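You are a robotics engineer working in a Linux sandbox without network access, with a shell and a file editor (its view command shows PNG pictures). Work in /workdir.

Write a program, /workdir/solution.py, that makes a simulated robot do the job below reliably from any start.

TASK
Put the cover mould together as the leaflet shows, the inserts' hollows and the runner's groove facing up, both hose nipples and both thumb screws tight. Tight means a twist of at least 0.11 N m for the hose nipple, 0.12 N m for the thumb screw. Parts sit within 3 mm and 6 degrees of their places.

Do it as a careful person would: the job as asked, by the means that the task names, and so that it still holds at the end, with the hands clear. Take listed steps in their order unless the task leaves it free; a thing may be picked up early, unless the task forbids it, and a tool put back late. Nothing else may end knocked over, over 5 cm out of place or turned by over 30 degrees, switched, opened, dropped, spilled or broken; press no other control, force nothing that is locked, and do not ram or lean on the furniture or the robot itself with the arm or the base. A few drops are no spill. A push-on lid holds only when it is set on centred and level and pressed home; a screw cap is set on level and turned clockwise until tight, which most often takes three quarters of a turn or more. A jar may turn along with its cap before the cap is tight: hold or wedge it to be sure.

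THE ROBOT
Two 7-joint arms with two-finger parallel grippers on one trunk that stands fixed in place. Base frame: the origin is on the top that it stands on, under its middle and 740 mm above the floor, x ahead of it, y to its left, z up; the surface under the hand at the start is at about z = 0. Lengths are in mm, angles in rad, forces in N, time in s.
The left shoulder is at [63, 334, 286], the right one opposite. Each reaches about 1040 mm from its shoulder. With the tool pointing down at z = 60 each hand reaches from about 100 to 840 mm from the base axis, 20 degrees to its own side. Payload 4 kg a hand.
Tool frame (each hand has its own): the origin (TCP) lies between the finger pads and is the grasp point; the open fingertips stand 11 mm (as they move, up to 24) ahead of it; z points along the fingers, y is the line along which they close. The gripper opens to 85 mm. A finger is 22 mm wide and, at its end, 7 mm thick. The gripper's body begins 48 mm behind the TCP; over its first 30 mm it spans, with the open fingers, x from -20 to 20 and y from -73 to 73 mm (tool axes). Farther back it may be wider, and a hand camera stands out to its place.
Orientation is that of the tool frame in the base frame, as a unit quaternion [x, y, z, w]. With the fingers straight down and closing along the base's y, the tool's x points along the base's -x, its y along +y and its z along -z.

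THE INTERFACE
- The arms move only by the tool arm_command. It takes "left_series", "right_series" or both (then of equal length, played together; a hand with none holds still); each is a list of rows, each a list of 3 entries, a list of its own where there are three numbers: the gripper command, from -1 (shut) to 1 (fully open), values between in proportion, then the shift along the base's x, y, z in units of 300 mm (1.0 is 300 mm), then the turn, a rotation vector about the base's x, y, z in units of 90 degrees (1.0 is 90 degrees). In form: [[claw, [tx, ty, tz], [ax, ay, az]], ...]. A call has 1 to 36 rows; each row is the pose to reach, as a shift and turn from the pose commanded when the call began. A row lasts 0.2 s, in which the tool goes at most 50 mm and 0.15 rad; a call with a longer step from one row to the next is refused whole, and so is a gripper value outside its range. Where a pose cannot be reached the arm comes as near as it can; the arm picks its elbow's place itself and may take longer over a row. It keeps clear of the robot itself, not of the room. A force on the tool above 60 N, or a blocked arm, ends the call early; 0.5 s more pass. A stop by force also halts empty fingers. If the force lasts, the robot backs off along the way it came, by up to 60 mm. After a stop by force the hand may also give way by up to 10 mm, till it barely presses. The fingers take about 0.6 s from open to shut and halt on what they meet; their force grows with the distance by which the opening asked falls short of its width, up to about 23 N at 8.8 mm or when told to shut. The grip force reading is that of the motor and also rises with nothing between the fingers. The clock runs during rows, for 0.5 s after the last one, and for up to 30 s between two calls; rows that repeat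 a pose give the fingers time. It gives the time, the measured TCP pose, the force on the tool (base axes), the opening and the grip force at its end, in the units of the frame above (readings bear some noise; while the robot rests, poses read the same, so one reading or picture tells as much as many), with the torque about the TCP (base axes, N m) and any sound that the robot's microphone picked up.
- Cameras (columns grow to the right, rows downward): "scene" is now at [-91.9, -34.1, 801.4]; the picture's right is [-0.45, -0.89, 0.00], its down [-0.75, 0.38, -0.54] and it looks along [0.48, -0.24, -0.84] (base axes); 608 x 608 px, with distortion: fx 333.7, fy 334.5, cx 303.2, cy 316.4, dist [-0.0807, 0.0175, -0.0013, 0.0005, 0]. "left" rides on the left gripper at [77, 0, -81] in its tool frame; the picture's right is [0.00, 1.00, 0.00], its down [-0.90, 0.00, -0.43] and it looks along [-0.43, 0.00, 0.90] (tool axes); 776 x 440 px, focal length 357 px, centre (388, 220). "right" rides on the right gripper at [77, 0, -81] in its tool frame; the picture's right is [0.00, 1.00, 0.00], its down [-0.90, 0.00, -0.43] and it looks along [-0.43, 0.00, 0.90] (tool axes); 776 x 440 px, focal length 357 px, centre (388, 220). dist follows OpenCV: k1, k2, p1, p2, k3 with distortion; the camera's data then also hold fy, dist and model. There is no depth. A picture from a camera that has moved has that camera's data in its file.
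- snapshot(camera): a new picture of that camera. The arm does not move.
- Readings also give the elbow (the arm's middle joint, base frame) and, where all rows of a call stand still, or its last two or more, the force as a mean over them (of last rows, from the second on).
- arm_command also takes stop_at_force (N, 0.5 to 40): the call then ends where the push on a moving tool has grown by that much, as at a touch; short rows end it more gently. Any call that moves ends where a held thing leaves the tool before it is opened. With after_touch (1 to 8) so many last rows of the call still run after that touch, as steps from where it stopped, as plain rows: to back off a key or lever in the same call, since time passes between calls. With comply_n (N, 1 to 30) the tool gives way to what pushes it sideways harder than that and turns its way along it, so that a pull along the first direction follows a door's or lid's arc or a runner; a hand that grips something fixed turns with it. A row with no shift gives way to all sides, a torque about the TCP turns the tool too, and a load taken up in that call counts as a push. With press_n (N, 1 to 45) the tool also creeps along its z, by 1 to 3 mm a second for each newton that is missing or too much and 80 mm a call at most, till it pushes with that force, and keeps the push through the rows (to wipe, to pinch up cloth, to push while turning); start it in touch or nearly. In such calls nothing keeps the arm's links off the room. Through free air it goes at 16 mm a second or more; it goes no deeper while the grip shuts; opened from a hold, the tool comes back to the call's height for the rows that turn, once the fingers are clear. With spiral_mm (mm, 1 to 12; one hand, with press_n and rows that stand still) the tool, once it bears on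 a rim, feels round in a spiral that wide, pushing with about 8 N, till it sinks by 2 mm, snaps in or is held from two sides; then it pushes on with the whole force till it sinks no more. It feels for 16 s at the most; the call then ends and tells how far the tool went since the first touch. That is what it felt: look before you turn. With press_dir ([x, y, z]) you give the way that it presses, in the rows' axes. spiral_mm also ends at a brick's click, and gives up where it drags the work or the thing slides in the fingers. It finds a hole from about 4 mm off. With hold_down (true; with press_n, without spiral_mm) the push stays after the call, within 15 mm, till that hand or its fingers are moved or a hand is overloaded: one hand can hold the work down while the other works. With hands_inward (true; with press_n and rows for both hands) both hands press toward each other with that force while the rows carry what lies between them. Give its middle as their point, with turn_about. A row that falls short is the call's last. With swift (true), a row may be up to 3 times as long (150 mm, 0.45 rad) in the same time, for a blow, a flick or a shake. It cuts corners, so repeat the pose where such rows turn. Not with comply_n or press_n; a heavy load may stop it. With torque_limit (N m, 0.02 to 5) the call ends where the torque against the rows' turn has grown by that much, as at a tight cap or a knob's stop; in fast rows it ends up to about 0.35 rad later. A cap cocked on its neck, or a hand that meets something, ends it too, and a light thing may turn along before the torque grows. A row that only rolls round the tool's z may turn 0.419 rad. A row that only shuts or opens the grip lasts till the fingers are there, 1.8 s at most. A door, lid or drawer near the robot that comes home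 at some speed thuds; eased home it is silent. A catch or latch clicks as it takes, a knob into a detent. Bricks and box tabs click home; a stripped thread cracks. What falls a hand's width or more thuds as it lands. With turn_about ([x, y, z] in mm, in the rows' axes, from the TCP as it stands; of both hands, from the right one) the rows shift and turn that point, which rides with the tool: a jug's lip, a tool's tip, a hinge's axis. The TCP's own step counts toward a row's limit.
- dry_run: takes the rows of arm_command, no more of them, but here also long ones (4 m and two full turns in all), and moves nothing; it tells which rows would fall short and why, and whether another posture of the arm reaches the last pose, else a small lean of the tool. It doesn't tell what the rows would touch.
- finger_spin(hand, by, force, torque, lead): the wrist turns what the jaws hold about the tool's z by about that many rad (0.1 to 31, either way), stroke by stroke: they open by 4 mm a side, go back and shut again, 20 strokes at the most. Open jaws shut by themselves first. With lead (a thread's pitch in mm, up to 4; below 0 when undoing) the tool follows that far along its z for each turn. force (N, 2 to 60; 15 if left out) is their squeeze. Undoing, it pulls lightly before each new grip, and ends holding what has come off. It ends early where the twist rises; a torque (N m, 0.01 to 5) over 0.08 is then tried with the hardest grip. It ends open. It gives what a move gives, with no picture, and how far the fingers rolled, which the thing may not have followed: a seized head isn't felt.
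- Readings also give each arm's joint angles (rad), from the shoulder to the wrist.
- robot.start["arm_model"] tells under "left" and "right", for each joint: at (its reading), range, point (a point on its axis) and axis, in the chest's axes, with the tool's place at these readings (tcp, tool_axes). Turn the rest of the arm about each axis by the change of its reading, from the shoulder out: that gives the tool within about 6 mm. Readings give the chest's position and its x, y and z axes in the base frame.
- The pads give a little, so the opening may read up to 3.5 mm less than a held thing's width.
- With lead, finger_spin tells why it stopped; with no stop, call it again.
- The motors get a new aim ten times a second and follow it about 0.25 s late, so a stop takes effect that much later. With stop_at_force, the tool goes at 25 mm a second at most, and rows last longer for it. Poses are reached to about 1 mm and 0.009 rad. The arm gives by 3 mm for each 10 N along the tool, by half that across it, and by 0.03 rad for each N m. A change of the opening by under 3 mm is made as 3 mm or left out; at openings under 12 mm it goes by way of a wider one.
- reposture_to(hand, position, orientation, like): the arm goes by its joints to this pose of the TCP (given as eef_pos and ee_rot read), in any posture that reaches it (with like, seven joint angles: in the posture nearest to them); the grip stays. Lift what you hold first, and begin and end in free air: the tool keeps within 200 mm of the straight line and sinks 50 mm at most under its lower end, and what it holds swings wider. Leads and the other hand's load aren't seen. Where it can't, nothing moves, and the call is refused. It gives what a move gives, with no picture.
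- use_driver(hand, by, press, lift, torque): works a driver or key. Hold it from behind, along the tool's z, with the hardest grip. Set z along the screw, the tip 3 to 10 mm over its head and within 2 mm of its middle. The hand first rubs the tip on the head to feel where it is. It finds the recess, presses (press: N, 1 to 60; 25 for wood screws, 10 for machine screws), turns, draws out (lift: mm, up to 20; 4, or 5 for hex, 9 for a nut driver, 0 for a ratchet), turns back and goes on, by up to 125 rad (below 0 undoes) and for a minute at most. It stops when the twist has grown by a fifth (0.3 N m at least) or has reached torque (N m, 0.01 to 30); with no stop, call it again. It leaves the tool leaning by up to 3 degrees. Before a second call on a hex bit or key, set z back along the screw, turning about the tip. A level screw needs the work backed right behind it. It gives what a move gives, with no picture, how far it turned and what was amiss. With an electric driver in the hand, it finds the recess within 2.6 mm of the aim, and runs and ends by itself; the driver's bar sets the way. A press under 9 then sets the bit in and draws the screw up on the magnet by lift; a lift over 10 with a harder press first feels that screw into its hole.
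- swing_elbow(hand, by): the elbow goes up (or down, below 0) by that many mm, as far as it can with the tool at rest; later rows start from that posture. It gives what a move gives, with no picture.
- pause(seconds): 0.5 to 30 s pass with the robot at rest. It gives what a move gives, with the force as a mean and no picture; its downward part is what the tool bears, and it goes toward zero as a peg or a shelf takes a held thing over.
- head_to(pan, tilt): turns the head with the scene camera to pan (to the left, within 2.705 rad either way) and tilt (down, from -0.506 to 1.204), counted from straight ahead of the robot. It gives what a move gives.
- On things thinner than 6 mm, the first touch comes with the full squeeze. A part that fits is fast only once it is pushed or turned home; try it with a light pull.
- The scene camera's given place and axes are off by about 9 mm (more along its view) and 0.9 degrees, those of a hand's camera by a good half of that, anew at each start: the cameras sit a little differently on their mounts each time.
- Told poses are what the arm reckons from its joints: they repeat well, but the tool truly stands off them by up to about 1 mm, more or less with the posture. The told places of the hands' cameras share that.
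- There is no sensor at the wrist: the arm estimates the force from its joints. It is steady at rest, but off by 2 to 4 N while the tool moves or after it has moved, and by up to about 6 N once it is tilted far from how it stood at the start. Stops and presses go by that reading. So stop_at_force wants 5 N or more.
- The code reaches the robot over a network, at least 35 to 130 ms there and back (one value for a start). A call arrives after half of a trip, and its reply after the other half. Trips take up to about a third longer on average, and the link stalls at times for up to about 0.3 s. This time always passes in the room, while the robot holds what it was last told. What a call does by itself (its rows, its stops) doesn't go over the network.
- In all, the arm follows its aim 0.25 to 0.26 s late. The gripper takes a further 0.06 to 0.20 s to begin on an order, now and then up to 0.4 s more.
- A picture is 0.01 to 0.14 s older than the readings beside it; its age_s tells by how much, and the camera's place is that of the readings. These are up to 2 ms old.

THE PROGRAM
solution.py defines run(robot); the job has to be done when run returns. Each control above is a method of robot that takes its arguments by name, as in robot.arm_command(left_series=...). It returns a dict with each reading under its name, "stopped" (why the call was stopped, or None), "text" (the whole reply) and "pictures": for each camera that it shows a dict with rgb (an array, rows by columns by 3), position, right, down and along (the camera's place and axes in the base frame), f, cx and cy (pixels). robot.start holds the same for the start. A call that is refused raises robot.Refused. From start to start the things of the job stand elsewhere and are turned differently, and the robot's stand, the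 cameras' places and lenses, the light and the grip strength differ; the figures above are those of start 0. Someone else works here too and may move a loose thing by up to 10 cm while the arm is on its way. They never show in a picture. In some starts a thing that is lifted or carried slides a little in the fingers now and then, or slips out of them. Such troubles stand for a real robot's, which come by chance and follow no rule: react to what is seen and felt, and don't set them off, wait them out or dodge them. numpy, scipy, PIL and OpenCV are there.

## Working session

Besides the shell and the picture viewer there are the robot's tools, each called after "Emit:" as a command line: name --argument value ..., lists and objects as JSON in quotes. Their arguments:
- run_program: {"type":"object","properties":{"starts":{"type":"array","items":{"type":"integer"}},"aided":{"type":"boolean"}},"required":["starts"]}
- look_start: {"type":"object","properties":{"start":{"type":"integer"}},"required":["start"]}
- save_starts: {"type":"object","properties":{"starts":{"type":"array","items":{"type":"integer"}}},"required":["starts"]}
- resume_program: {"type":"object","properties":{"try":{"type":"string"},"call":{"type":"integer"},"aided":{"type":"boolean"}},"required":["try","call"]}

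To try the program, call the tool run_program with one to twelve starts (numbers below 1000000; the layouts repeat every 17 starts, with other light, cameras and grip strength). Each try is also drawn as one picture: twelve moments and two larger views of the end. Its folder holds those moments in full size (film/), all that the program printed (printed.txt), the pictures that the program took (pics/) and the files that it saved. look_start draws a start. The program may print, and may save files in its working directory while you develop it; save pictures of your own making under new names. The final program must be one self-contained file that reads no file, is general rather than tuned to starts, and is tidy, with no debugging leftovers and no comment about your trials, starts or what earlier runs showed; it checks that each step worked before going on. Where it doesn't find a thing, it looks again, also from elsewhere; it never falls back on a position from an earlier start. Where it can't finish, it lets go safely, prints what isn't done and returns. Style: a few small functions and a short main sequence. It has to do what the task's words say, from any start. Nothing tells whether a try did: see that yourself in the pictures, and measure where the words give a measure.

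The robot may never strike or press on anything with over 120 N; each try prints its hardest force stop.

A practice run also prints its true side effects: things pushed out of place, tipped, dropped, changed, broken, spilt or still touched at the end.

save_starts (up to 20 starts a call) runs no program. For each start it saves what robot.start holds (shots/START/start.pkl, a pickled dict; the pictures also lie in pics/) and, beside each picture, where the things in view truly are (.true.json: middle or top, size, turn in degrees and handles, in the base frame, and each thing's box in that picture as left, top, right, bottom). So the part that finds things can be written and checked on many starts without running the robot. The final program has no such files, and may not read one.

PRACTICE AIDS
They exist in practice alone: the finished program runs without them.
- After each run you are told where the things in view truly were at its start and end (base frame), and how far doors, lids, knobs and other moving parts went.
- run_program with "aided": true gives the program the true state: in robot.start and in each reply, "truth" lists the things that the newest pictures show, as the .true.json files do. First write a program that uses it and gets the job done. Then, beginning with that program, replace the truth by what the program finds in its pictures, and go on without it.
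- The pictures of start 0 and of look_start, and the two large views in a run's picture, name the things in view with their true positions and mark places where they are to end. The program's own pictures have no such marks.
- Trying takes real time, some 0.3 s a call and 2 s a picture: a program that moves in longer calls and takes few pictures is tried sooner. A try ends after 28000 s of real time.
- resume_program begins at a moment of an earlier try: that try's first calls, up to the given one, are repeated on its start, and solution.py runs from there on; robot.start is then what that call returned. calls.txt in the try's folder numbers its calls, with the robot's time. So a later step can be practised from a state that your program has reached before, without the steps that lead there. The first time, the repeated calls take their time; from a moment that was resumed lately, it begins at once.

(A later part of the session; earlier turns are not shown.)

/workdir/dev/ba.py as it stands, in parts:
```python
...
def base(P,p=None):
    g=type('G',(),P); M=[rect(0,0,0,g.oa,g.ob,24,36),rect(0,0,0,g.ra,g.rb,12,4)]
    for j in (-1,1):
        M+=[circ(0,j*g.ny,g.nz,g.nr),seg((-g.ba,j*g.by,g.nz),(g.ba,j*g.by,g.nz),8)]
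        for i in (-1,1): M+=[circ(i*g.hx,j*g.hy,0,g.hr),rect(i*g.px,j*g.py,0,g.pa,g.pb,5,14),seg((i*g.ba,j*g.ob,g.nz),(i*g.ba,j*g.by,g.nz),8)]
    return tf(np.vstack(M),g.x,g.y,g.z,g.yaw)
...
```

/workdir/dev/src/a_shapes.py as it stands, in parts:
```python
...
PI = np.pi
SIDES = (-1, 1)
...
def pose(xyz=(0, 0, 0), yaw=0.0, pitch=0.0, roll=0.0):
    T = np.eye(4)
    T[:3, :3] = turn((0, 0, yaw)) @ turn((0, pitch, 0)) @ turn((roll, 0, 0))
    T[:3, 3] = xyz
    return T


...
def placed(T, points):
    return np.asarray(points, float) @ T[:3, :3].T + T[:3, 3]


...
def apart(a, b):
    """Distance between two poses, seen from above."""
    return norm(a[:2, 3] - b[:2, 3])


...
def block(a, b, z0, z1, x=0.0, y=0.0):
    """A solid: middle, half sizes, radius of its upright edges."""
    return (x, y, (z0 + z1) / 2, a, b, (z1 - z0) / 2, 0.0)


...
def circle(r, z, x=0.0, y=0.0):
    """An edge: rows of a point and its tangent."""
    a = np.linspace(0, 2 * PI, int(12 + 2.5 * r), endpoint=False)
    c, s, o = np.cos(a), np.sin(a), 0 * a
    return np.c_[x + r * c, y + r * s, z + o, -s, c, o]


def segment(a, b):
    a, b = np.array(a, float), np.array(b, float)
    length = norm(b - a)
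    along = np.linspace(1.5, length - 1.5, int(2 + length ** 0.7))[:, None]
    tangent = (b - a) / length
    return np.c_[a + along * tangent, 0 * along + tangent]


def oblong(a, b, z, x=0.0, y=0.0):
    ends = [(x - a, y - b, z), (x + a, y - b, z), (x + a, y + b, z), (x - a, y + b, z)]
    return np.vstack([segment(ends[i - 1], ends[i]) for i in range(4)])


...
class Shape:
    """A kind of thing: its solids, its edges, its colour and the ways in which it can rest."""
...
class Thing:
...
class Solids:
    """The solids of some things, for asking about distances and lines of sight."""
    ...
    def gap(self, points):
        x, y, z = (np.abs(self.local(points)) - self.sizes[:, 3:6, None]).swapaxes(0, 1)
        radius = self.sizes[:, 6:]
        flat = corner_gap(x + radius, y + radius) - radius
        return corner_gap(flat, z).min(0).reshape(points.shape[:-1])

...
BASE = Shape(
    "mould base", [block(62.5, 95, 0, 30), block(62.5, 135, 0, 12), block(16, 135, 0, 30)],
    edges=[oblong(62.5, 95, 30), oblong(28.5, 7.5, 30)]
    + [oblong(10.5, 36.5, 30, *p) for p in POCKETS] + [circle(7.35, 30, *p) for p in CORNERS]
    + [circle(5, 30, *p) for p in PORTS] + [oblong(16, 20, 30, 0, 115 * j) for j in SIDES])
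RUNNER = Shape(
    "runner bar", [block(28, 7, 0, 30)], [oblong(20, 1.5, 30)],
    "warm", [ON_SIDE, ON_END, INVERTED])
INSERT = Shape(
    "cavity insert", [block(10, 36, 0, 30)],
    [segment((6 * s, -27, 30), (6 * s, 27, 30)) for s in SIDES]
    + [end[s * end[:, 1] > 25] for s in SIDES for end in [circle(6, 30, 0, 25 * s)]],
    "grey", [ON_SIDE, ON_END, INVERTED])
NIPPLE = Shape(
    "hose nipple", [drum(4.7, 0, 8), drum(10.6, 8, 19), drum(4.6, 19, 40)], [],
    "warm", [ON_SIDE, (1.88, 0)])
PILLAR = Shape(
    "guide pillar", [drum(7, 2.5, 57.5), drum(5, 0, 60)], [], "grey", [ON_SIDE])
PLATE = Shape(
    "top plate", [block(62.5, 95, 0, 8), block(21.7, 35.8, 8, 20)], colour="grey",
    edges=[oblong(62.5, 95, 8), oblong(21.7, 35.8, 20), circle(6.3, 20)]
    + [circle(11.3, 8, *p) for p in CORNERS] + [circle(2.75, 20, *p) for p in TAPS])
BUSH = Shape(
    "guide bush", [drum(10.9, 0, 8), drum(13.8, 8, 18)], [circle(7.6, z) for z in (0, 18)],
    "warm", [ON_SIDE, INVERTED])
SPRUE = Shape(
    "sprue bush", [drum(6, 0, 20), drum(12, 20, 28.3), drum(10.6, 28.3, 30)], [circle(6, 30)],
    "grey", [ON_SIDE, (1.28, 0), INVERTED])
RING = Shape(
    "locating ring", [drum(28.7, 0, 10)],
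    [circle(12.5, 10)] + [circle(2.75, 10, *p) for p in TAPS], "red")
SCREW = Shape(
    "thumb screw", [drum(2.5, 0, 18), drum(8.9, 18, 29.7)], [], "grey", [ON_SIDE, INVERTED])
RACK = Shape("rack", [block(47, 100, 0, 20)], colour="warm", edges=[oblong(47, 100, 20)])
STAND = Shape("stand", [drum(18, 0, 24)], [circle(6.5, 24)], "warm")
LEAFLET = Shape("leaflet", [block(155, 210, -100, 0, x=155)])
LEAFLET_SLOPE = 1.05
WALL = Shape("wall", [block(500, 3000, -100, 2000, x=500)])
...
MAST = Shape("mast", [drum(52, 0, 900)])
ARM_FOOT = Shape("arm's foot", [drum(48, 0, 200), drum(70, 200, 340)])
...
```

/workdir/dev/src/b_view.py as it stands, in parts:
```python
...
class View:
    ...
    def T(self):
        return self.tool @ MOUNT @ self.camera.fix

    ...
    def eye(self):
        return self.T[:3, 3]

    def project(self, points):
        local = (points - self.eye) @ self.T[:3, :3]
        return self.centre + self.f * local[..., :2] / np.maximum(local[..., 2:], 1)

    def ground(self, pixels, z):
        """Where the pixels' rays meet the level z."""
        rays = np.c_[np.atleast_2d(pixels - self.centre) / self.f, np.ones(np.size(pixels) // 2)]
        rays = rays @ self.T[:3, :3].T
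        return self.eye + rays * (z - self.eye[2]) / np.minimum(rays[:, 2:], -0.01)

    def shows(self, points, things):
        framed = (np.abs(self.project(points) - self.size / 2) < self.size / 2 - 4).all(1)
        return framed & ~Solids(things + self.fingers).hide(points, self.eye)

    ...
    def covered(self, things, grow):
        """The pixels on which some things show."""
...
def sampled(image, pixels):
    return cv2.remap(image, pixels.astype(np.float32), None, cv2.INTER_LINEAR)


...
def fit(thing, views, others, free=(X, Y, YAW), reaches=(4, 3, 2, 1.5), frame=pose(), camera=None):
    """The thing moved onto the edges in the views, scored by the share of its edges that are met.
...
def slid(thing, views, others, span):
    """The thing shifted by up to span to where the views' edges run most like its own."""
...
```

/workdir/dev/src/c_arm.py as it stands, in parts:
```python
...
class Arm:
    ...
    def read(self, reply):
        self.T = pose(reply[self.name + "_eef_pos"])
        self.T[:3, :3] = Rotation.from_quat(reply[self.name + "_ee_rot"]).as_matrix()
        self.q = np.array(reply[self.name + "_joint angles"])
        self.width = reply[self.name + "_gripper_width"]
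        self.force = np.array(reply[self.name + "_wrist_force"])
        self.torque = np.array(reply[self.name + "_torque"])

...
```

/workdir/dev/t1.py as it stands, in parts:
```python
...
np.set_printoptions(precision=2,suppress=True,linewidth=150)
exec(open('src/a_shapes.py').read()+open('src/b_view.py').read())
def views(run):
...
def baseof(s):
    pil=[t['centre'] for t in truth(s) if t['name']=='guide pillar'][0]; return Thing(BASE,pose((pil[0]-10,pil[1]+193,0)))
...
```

View /workdir/view/m.png

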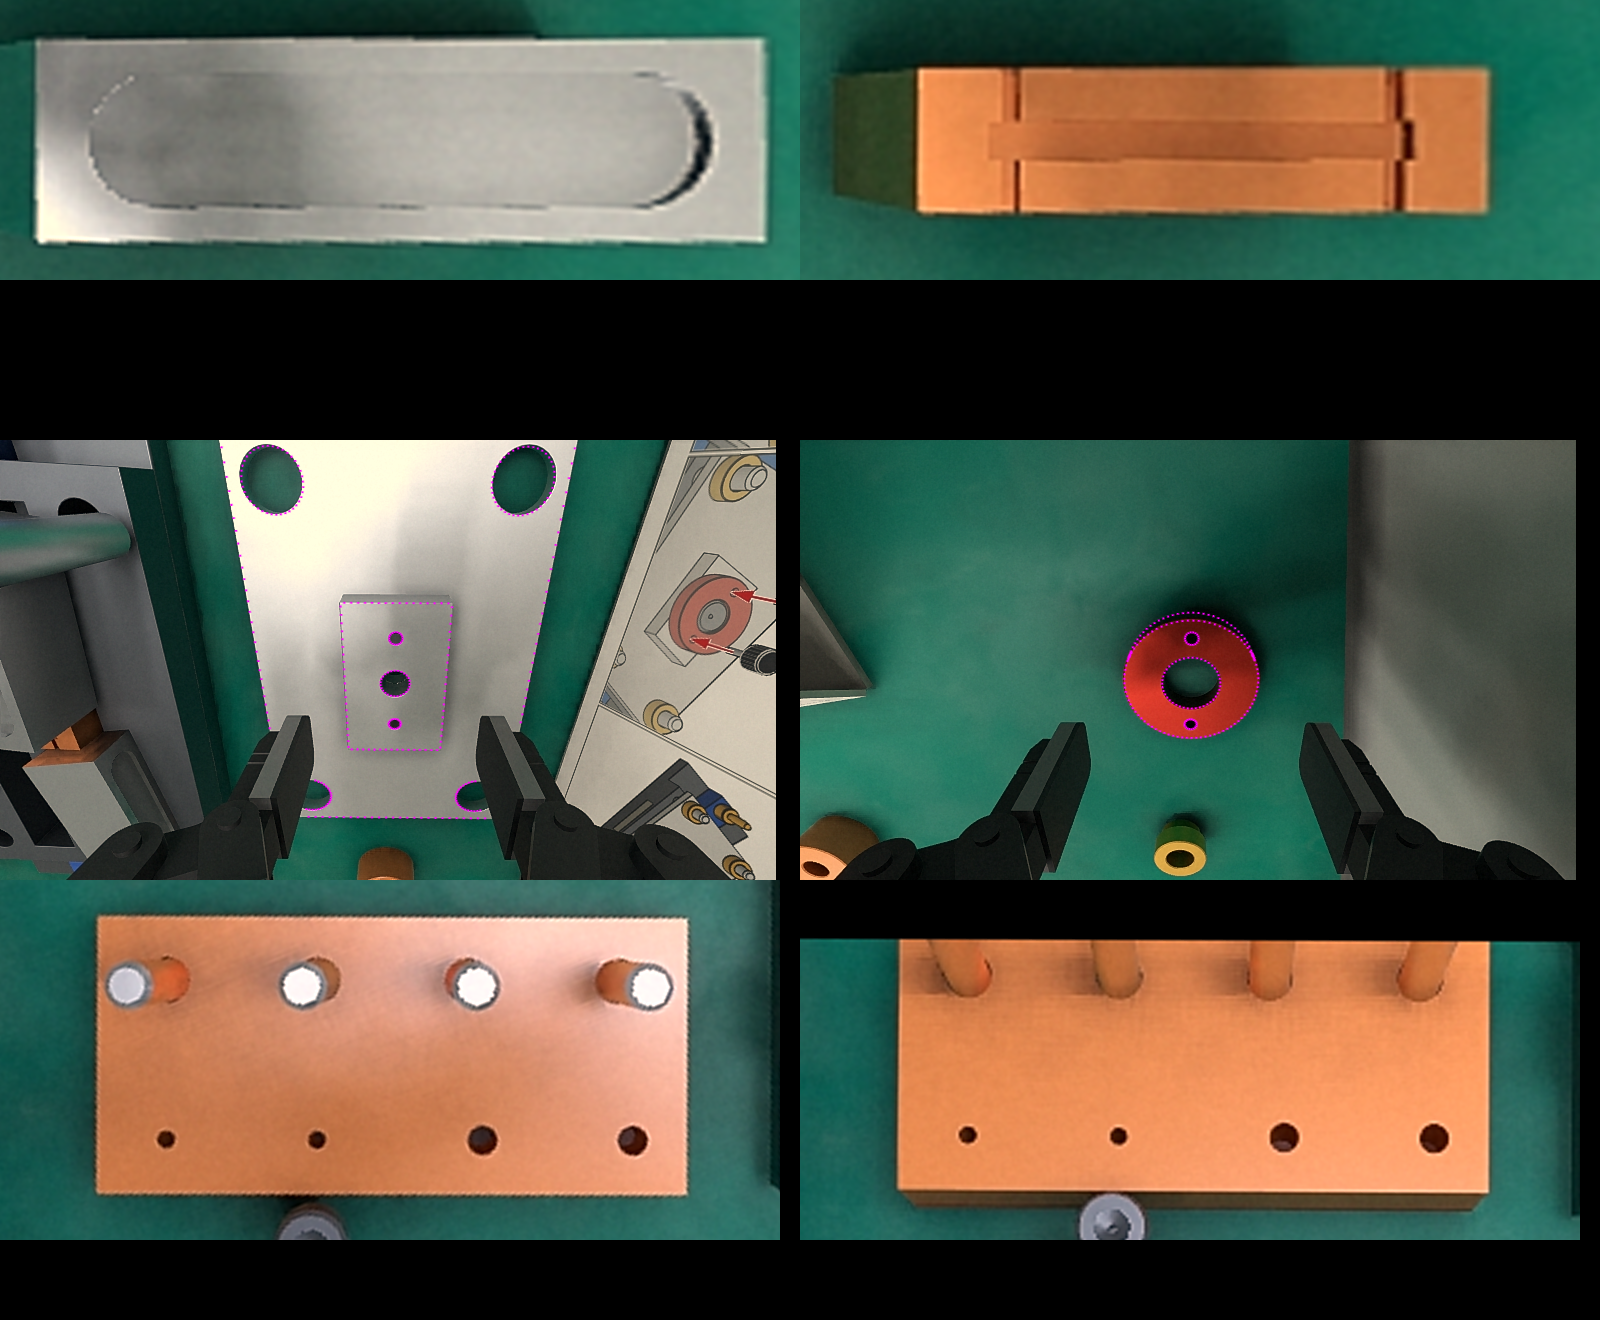

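```bash
cd /workdir/dev; python3 - <<'E'
s=open('src/a_shapes.py').read()
s=s.replace('''[block(28, 7, 0, 30)], [oblong(20, 1.5, 30)],
''','''[block(28, 7, 0, 30)],
    [oblong(21, 2, 30)] + [segment((19 * s, -7, 30), (19 * s, 7, 30)) for s in SIDES],
''')
s=s.replace('''    [segment((6 * s, -27, 30), (6 * s, 27, 30)) for s in SIDES]
    + [end[s * end[:, 1] > 25] for s in SIDES for end in [circle(6, 30, 0, 25 * s)]],''','''    [segment((6.7 * s, -24, 30), (6.7 * s, 24, 30)) for s in SIDES]
    + [end[s * end[:, 1] > 24] for s in SIDES for end in [circle(6.7, 30, 0, 24 * s)]],''')
s=s.replace('''RACK = Shape("rack", [block(47, 100, 0, 20)], colour="warm", edges=[oblong(47, 100, 20)])''','''SOCKETS = [(24, y, 4) for y in (-75, -25, 25, 75)]
RACK = Shape(
    "rack", [block(46, 98, 0, 20)], colour="warm", edges=[oblong(46, 98, 20)]
    + [circle(5 if y > 0 else 2.8, 20, -27, y) for _, y, _ in SOCKETS])''')
s=s.replace("block(21.7, 35.8, 8, 20)","block(22, 36, 8, 20)").replace("oblong(21.7, 35.8, 20)","oblong(22, 36, 20)")
open('src/a_shapes.py','w').write(s)
E
cat > src/d_find.py <<'E'


# ---------------------------------------------------------------- finding

class Patch:
    """A patch of one picture."""

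    def __init__(self, view, mask):
        self.view, self.mask = view, mask
        self.pixels = np.argwhere(mask)[:, ::-1]
        self.spot = view.ground(self.pixels.mean(0), 20)[0]
        self.distance = norm(self.spot - view.eye)
        self.area = len(self.pixels) * ((self.spot - view.eye) @ view.T[:3, 2] / view.f) ** 2

    def frame(self, z):
        """Middle and direction of the patch, if what it shows is at the height z."""
        points = self.view.ground(self.pixels, z)[:, :2].astype(np.float32)
        middle, _, angle = cv2.minAreaRect(points)
        return pose((*middle, 0), np.radians(angle))

    def share(self, mask):
        return mask[self.mask].mean()


def patches(view, mask):
    mask = cv2.morphologyEx(mask.astype(np.uint8), cv2.MORPH_OPEN, np.ones((3, 3)))
    count, labels, stats, _ = cv2.connectedComponentsWithStats(mask)
    return [Patch(view, labels == k) for k in range(1, count) if 60 < stats[k, 4] < 90000]


def find_base(view):
    """The mould base, from its two blue blocks; None if the view doesn't show it."""
    blocks = [p.frame(30) for p in patches(view, view.colours["blue"]) if 500 < p.area < 3500]
    found = []
    for a, b in product(blocks, blocks):
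        x, y = (b - a)[:2, 3]
        if y > 0 and abs(apart(a, b) - 230) < 25:
            guess = Thing(BASE, pose((a + b)[:3, 3] / 2, np.arctan2(-x, y)))
            found.append(fit(slid(guess, [view], [], 12), [view], []))
    return max((base for base in found if base.score > 0.4), key=lambda t: t.score, default=None)


def find_bounds(views):
    """Walls where the mat that has been seen ends, and the leaflet where the mat has a wide gap."""
    xs, ys = np.arange(-100, 1100, 4.0), np.arange(-1200, 1200, 4.0)
    cells = np.dstack([*np.meshgrid(xs, ys), np.zeros((len(ys), len(xs)))])
    mat = np.zeros(cells.shape[:2], np.uint8)
    for view in views:
        seen = sampled(view.colours["mat"].astype(np.uint8), view.project(cells))
        seen[norm(cells - view.eye, axis=2) > 1.8 * view.eye[2]] = 0
        mat |= cv2.morphologyEx(seen, cv2.MORPH_OPEN, np.ones((5, 5)))
    across, ahead = ys[mat.sum(1) > 20], xs[mat.sum(0) > 20]
    inside, around = (cv2.boxFilter(mat, cv2.CV_32F, size, normalize=False)
                      for size in ((25, 103), (35, 115)))
    row, column = np.unravel_index((around - 4 * inside).argmax(), mat.shape)
    return [Thing(WALL, pose((0, across.min(initial=-420), 0), -PI / 2)),
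            Thing(WALL, pose((0, across.max(initial=420), 0), PI / 2)),
            Thing(WALL, pose((ahead.max(initial=600), 0, 0))),
            Thing(LEAFLET, pose((xs[column] - 52, ys[row], 0), pitch=-LEAFLET_SLOPE))]


def guesses(shape, rest, frame):
    """A shape resting one way with its middle over a frame, at all turns that look different."""
    steps = 1 if shape.round and abs(rest[2, 2]) > 0.99 else 48
    return [Thing(shape, frame @ pose(yaw=k * PI / 24) @ rest) for k in range(steps)]


def best_fit(things, views, others, span):
    """The one of some guesses that fits the views best."""
    things = sorted((slid(t, views, others, span) for t in things), key=lambda t: -t.score)
    return max((fit(t, views, others) for t in things[:3]), key=lambda t: t.score)


def identify(group, shapes, others):
    """The thing that best explains the patches that some views have at one spot, or None."""
    patch, views, found = group[0], [p.view for p in group], []
    for upright, shape in product((True, False), shapes):
        fitting = 0.15 < patch.area / shape.radius ** 2 < 4.5
        if not fitting or max(p.share(p.view.colours[shape.colour]) for p in group) < 0.3:
            continue
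        if not upright and any(thing.score > 0.6 for thing in found):
            break
        for rest in shape.rests[:1] if upright else shape.rests[1:]:
            top = placed(rest, shape.hull[:, :3])[:, 2].max()
            thing = best_fit(guesses(shape, rest, patch.frame(0.75 * top)), views, others, 15)
            thing.score *= max(p.share(p.view.covered([thing], 5)) for p in group)
            thing.score -= 0 if upright else 0.1
            found.append(thing)
    DBG(patch, group, found)
    return max((t for t in found if t.score > 0.35), key=lambda t: t.score, default=None)


def strays(views, known, fixtures):
    """The patches on the mat that no known thing explains, grouped by spot, the largest first."""
    solids, groups = Solids(fixtures), []
    found = [patch for view in views for patch in patches(
        view, ~(view.colours["mat"] | view.covered(known + view.fingers, 7)))]
    for patch in sorted(found, key=lambda p: p.distance):
        view = patch.view
        rim = view.ground(cv2.convexHull(patch.pixels.astype(np.int32))[:, 0], 20)
        rim = rim + 6 * (rim - patch.spot) / norm(rim - patch.spot, axis=1)[:, None]
        if patch.area > 80 and solids.gap(patch.spot) > 5 and view.shows(rim, fixtures).mean() > 0.8:
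            group = next((g for g in groups if norm(g[0].spot - patch.spot) < 20), None)
            if group is None:
                groups.append([patch])
            elif len(group) < 3 and view not in [p.view for p in group]:
                group.append(patch)
    return sorted(groups, key=lambda g: -g[0].area)
E
cat > t3.py <<'E'
from t1 import *
exec(open('src/d_find.py').read())
KIT = {RUNNER: 1, INSERT: 4, NIPPLE: 2, PILLAR: 4, PLATE: 1, BUSH: 4, SPRUE: 1, RING: 1, SCREW: 2, RACK: 1, STAND: 1}
def DBG(p,g,f): print('  ',p.spot[:2].round(),int(p.area),len(g),[(t.shape.name.split()[-1]+('' if t.upright else '*'),round(float(t.score),2)) for t in sorted(f,key=lambda t:-t.score)[:4]])
for s in map(int,sys.argv[1:]):
    V,c=views(f'005_start{s}'); b0=baseof(s); t=time.time()
    bs=[find_base(v) for v in V]; print(s,[None if b is None else round(float(b.score),2) for b in bs])
    b=[b for b in bs if b][0]
    b=fit(b,[v for v in V if v.camera is c['right']],[],reaches=(10,8,6,4,3,2,2,1.5),camera=c['right'])
    bo=find_bounds(V); print([w.T[:2,3]-b0.T[:2,3] for w in bo],round(time.time()-t,1))
    fx=[Thing(MAST,pose())]+[Thing(ARM_FOOT,pose((60,y,0))) for y in(-330,330)]+bo
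    known=[b]
    for shapes in ([PLATE,RACK],[k for k in KIT if k not in(PLATE,RACK)]):
      for g in strays(V,known,fx):
        if shapes[0] is PLATE and g[0].area<5000: continue
        th=identify(g,shapes,known)
        if th: 
            known.append(th)
            if th.shape is RACK:
                for so in SOCKETS:
                    vs=[p.view for p in g]; p=fit(slid(Thing(PILLAR,th.T@pose(so)),vs,known,4),vs,known); print('   pillar',p.T[:2,3]-placed(th.T,so)[:2],p.score); known.append(p)
    print({k.name:n-sum(t.shape is k for t in known) for k,n in KIT.items() if n!=sum(t.shape is k for t in known)},round(time.time()-t,1))
E
python3 t3.py 0 2
```

```text
0 [0.98, None, 0.87, None, 0.98, 0.91, None, None, None, None]
[array([-300., -412.]), array([-300.,  640.]), array([440., 220.]), array([248.,   8.])] 0.3
   [ 452. -200.] 21327 3 [('plate', 0.86)]
   [ 285. -488.] 19358 1 [('rack', 0.67)]
   pillar [1.47 0.03] 0.9036144578313253
   pillar [1.32 0.44] 0.8795180722891566
   pillar [1.31 0.61] 0.8192771084337349
   pillar [0.97 0.74] 0.927710843373494
   [  58. -231.] 13900 1 [('plate', 0.09)]
   [ 305. -473.] 9810 1 [('rack', 0.91)]
   pillar [-1.95  2.24] 0.2826086956521739
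   pillar [-4. -4.] 0.0
   pillar [-4. -4.] 0.0
   pillar [-4. -4.] 0.0
   [  58. -231.] 13900 1 []
   [357. 221.] 2414 2 [('bar', 0.04), ('bar*', -0.03), ('bar*', -0.06), ('bar*', -0.07)]
   [ 530. -563.] 2343 2 [('ring', 0.76)]
   [310.  98.] 2023 3 [('insert*', 0.65), ('insert', 0.59), ('insert*', 0.22), ('insert*', 0.06)]
   [459. -52.] 1747 3 [('insert*', 0.54), ('insert', 0.52), ('insert*', 0.38), ('pillar*', 0.11)]
   [271. -21.] 1704 3 [('insert*', 0.61), ('insert', 0.58), ('insert*', 0.18), ('insert*', 0.03)]
   [ 151. -250.] 1694 3 [('insert*', 0.55), ('insert', 0.53), ('insert*', 0.21), ('pillar*', 0.1)]
   [ 456. -347.] 1311 3 [('stand', 0.5), ('bar*', 0.15), ('bar', 0.15), ('insert*', 0.15)]
   [455.  62.] 1218 3 [('bar', 0.64), ('insert', 0.22), ('nipple', 0.15), ('screw', 0.14)]
   [329.  87.] 849 1 [('insert*', 0.48), ('insert', 0.36), ('insert*', 0.32), ('bush', 0.32)]
   [275. 274.] 715 1 [('insert', 0.21), ('insert*', 0.2), ('pillar*', 0.18), ('bush*', 0.13)]
   [ 128. -400.] 688 2 [('bush', 0.79), ('nipple', 0.34), ('bush', 0.27), ('stand', 0.22)]
   [272. 241.] 672 1 [('stand', 0.21), ('nipple', 0.2), ('bar*', 0.2), ('bush', 0.18)]
   [ 399. -453.] 634 3 [('bush', 0.78), ('nipple', 0.44), ('stand', 0.25), ('bar', 0.16)]
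   [ 506. -447.] 630 3 [('bush', 0.71), ('nipple', 0.35), ('stand', 0.17), ('bar', 0.12)]
   [ 430. -542.] 622 3 [('bush', 0.77), ('nipple', 0.32), ('stand', 0.16), ('bar', 0.12)]
   [418. 273.] 594 1 [('insert', 0.23), ('insert*', 0.15), ('insert*', 0.12), ('pillar*', 0.03)]
   [267. 210.] 573 1 [('bush', 0.24), ('bar', 0.2), ('bar*', 0.19), ('stand', 0.19)]
   [ 171. -607.] 497 1 [('nipple', 0.7), ('bush', 0.31), ('bar', 0.28), ('stand', 0.19)]
   [ 193. -187.] 451 3 [('nipple', 0.58), ('bush', 0.3), ('bar', 0.27), ('bush*', 0.22)]
   [ 225. -514.] 271 2 [('bush', 0.64), ('screw', 0.41), ('pillar', 0.27), ('insert', 0.16)]
   [ 204. -346.] 241 3 [('screw', 0.75), ('bush', 0.29), ('pillar', 0.18), ('insert', 0.15)]
   [ 106. -473.] 226 2 [('screw', 0.9), ('pillar', 0.42), ('bush', 0.31)]
{'cavity insert': -1, 'guide pillar': -4, 'rack': -1} 18.7
2 [0.74, None, None, None, None, 0.9, None, None, None, None]
[array([-300., -416.]), array([-300.,  596.]), array([436.,  20.]), array([244.,  -4.])] 0.3
   [-72. -73.] 27126 1 [('plate', 0.06)]
   [463.  -2.] 21835 3 [('plate', 0.64)]
   [ 286. -279.] 18552 2 [('rack', 0.45)]
   pillar [-0.72  2.23] 0.22289156626506024
   pillar [-3.45  1.44] 0.07228915662650602
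   pillar [1.27 0.31] 0.10843373493975904
   pillar [2.69 6.15] 0.10240963855421686
   [452.  18.] 15462 1 [('plate', 0.63)]
   [-72. -73.] 27126 1 []
   [356. 419.] 2697 2 [('bar', 0.04), ('bar*', -0.03), ('bar*', -0.05), ('bar*', -0.08)]
   [ 463. -343.] 2400 3 [('ring', 0.53)]
   [248. 327.] 1877 3 [('insert*', 0.37), ('insert', 0.36), ('insert*', 0.14), ('pillar', 0.08)]
   [352. 209.] 1779 2 [('insert*', 0.39), ('insert', 0.38), ('insert*', 0.23), ('pillar', 0.09)]
   [163. 159.] 1772 3 [('insert', 0.39), ('insert*', 0.32), ('insert*', 0.15), ('pillar', 0.05)]
   [561. 280.] 1727 1 [('insert', 0.45), ('insert*', 0.4), ('insert*', 0.31), ('pillar*', 0.08)]
   [ 453. -151.] 1439 3 [('stand', 0.46), ('bar*', 0.14), ('bar*', 0.12), ('nipple', 0.11)]
   [409. 329.] 1418 2 [('bar', 0.45), ('bar*', 0.43), ('bar*', 0.29), ('bar*', 0.12)]
   [142. -66.] 788 3 [('bush', 0.79), ('nipple', 0.23), ('stand', 0.17), ('bar', 0.14)]
   [ 430. -258.] 748 3 [('bush', 0.8), ('nipple', 0.26), ('stand', 0.2), ('bar', 0.15)]
   [ 396. -155.] 724 3 [('bush', 0.8), ('nipple', 0.3), ('stand', 0.15), ('bar', 0.12)]
   [  67. -254.] 681 3 [('bush', 0.63), ('nipple', 0.21), ('bar', 0.18), ('stand', 0.15)]
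   [ 492. -235.] 493 3 [('nipple', 0.63), ('bush', 0.29), ('stand', 0.15), ('bar', 0.15)]
   [ 199. -263.] 461 3 [('nipple', 0.65), ('bush', 0.26), ('bar', 0.15), ('stand', 0.11)]
   [ 374. -398.] 421 3 [('bush', 0.56), ('screw', 0.36), ('bush*', 0.19), ('screw*', 0.17)]
   [ 404. -206.] 246 3 [('screw', 0.63), ('pillar', 0.33), ('bush', 0.26), ('insert', 0.15)]
   [ 143. -399.] 170 2 [('screw', 0.69), ('bush', 0.28), ('pillar', 0.18)]
   [ 309. -392.] 85 2 [('screw', 0.33), ('bush*', 0.16), ('bush', 0.08), ('screw*', -0.1)]
{'top plate': -1} 13.4
```

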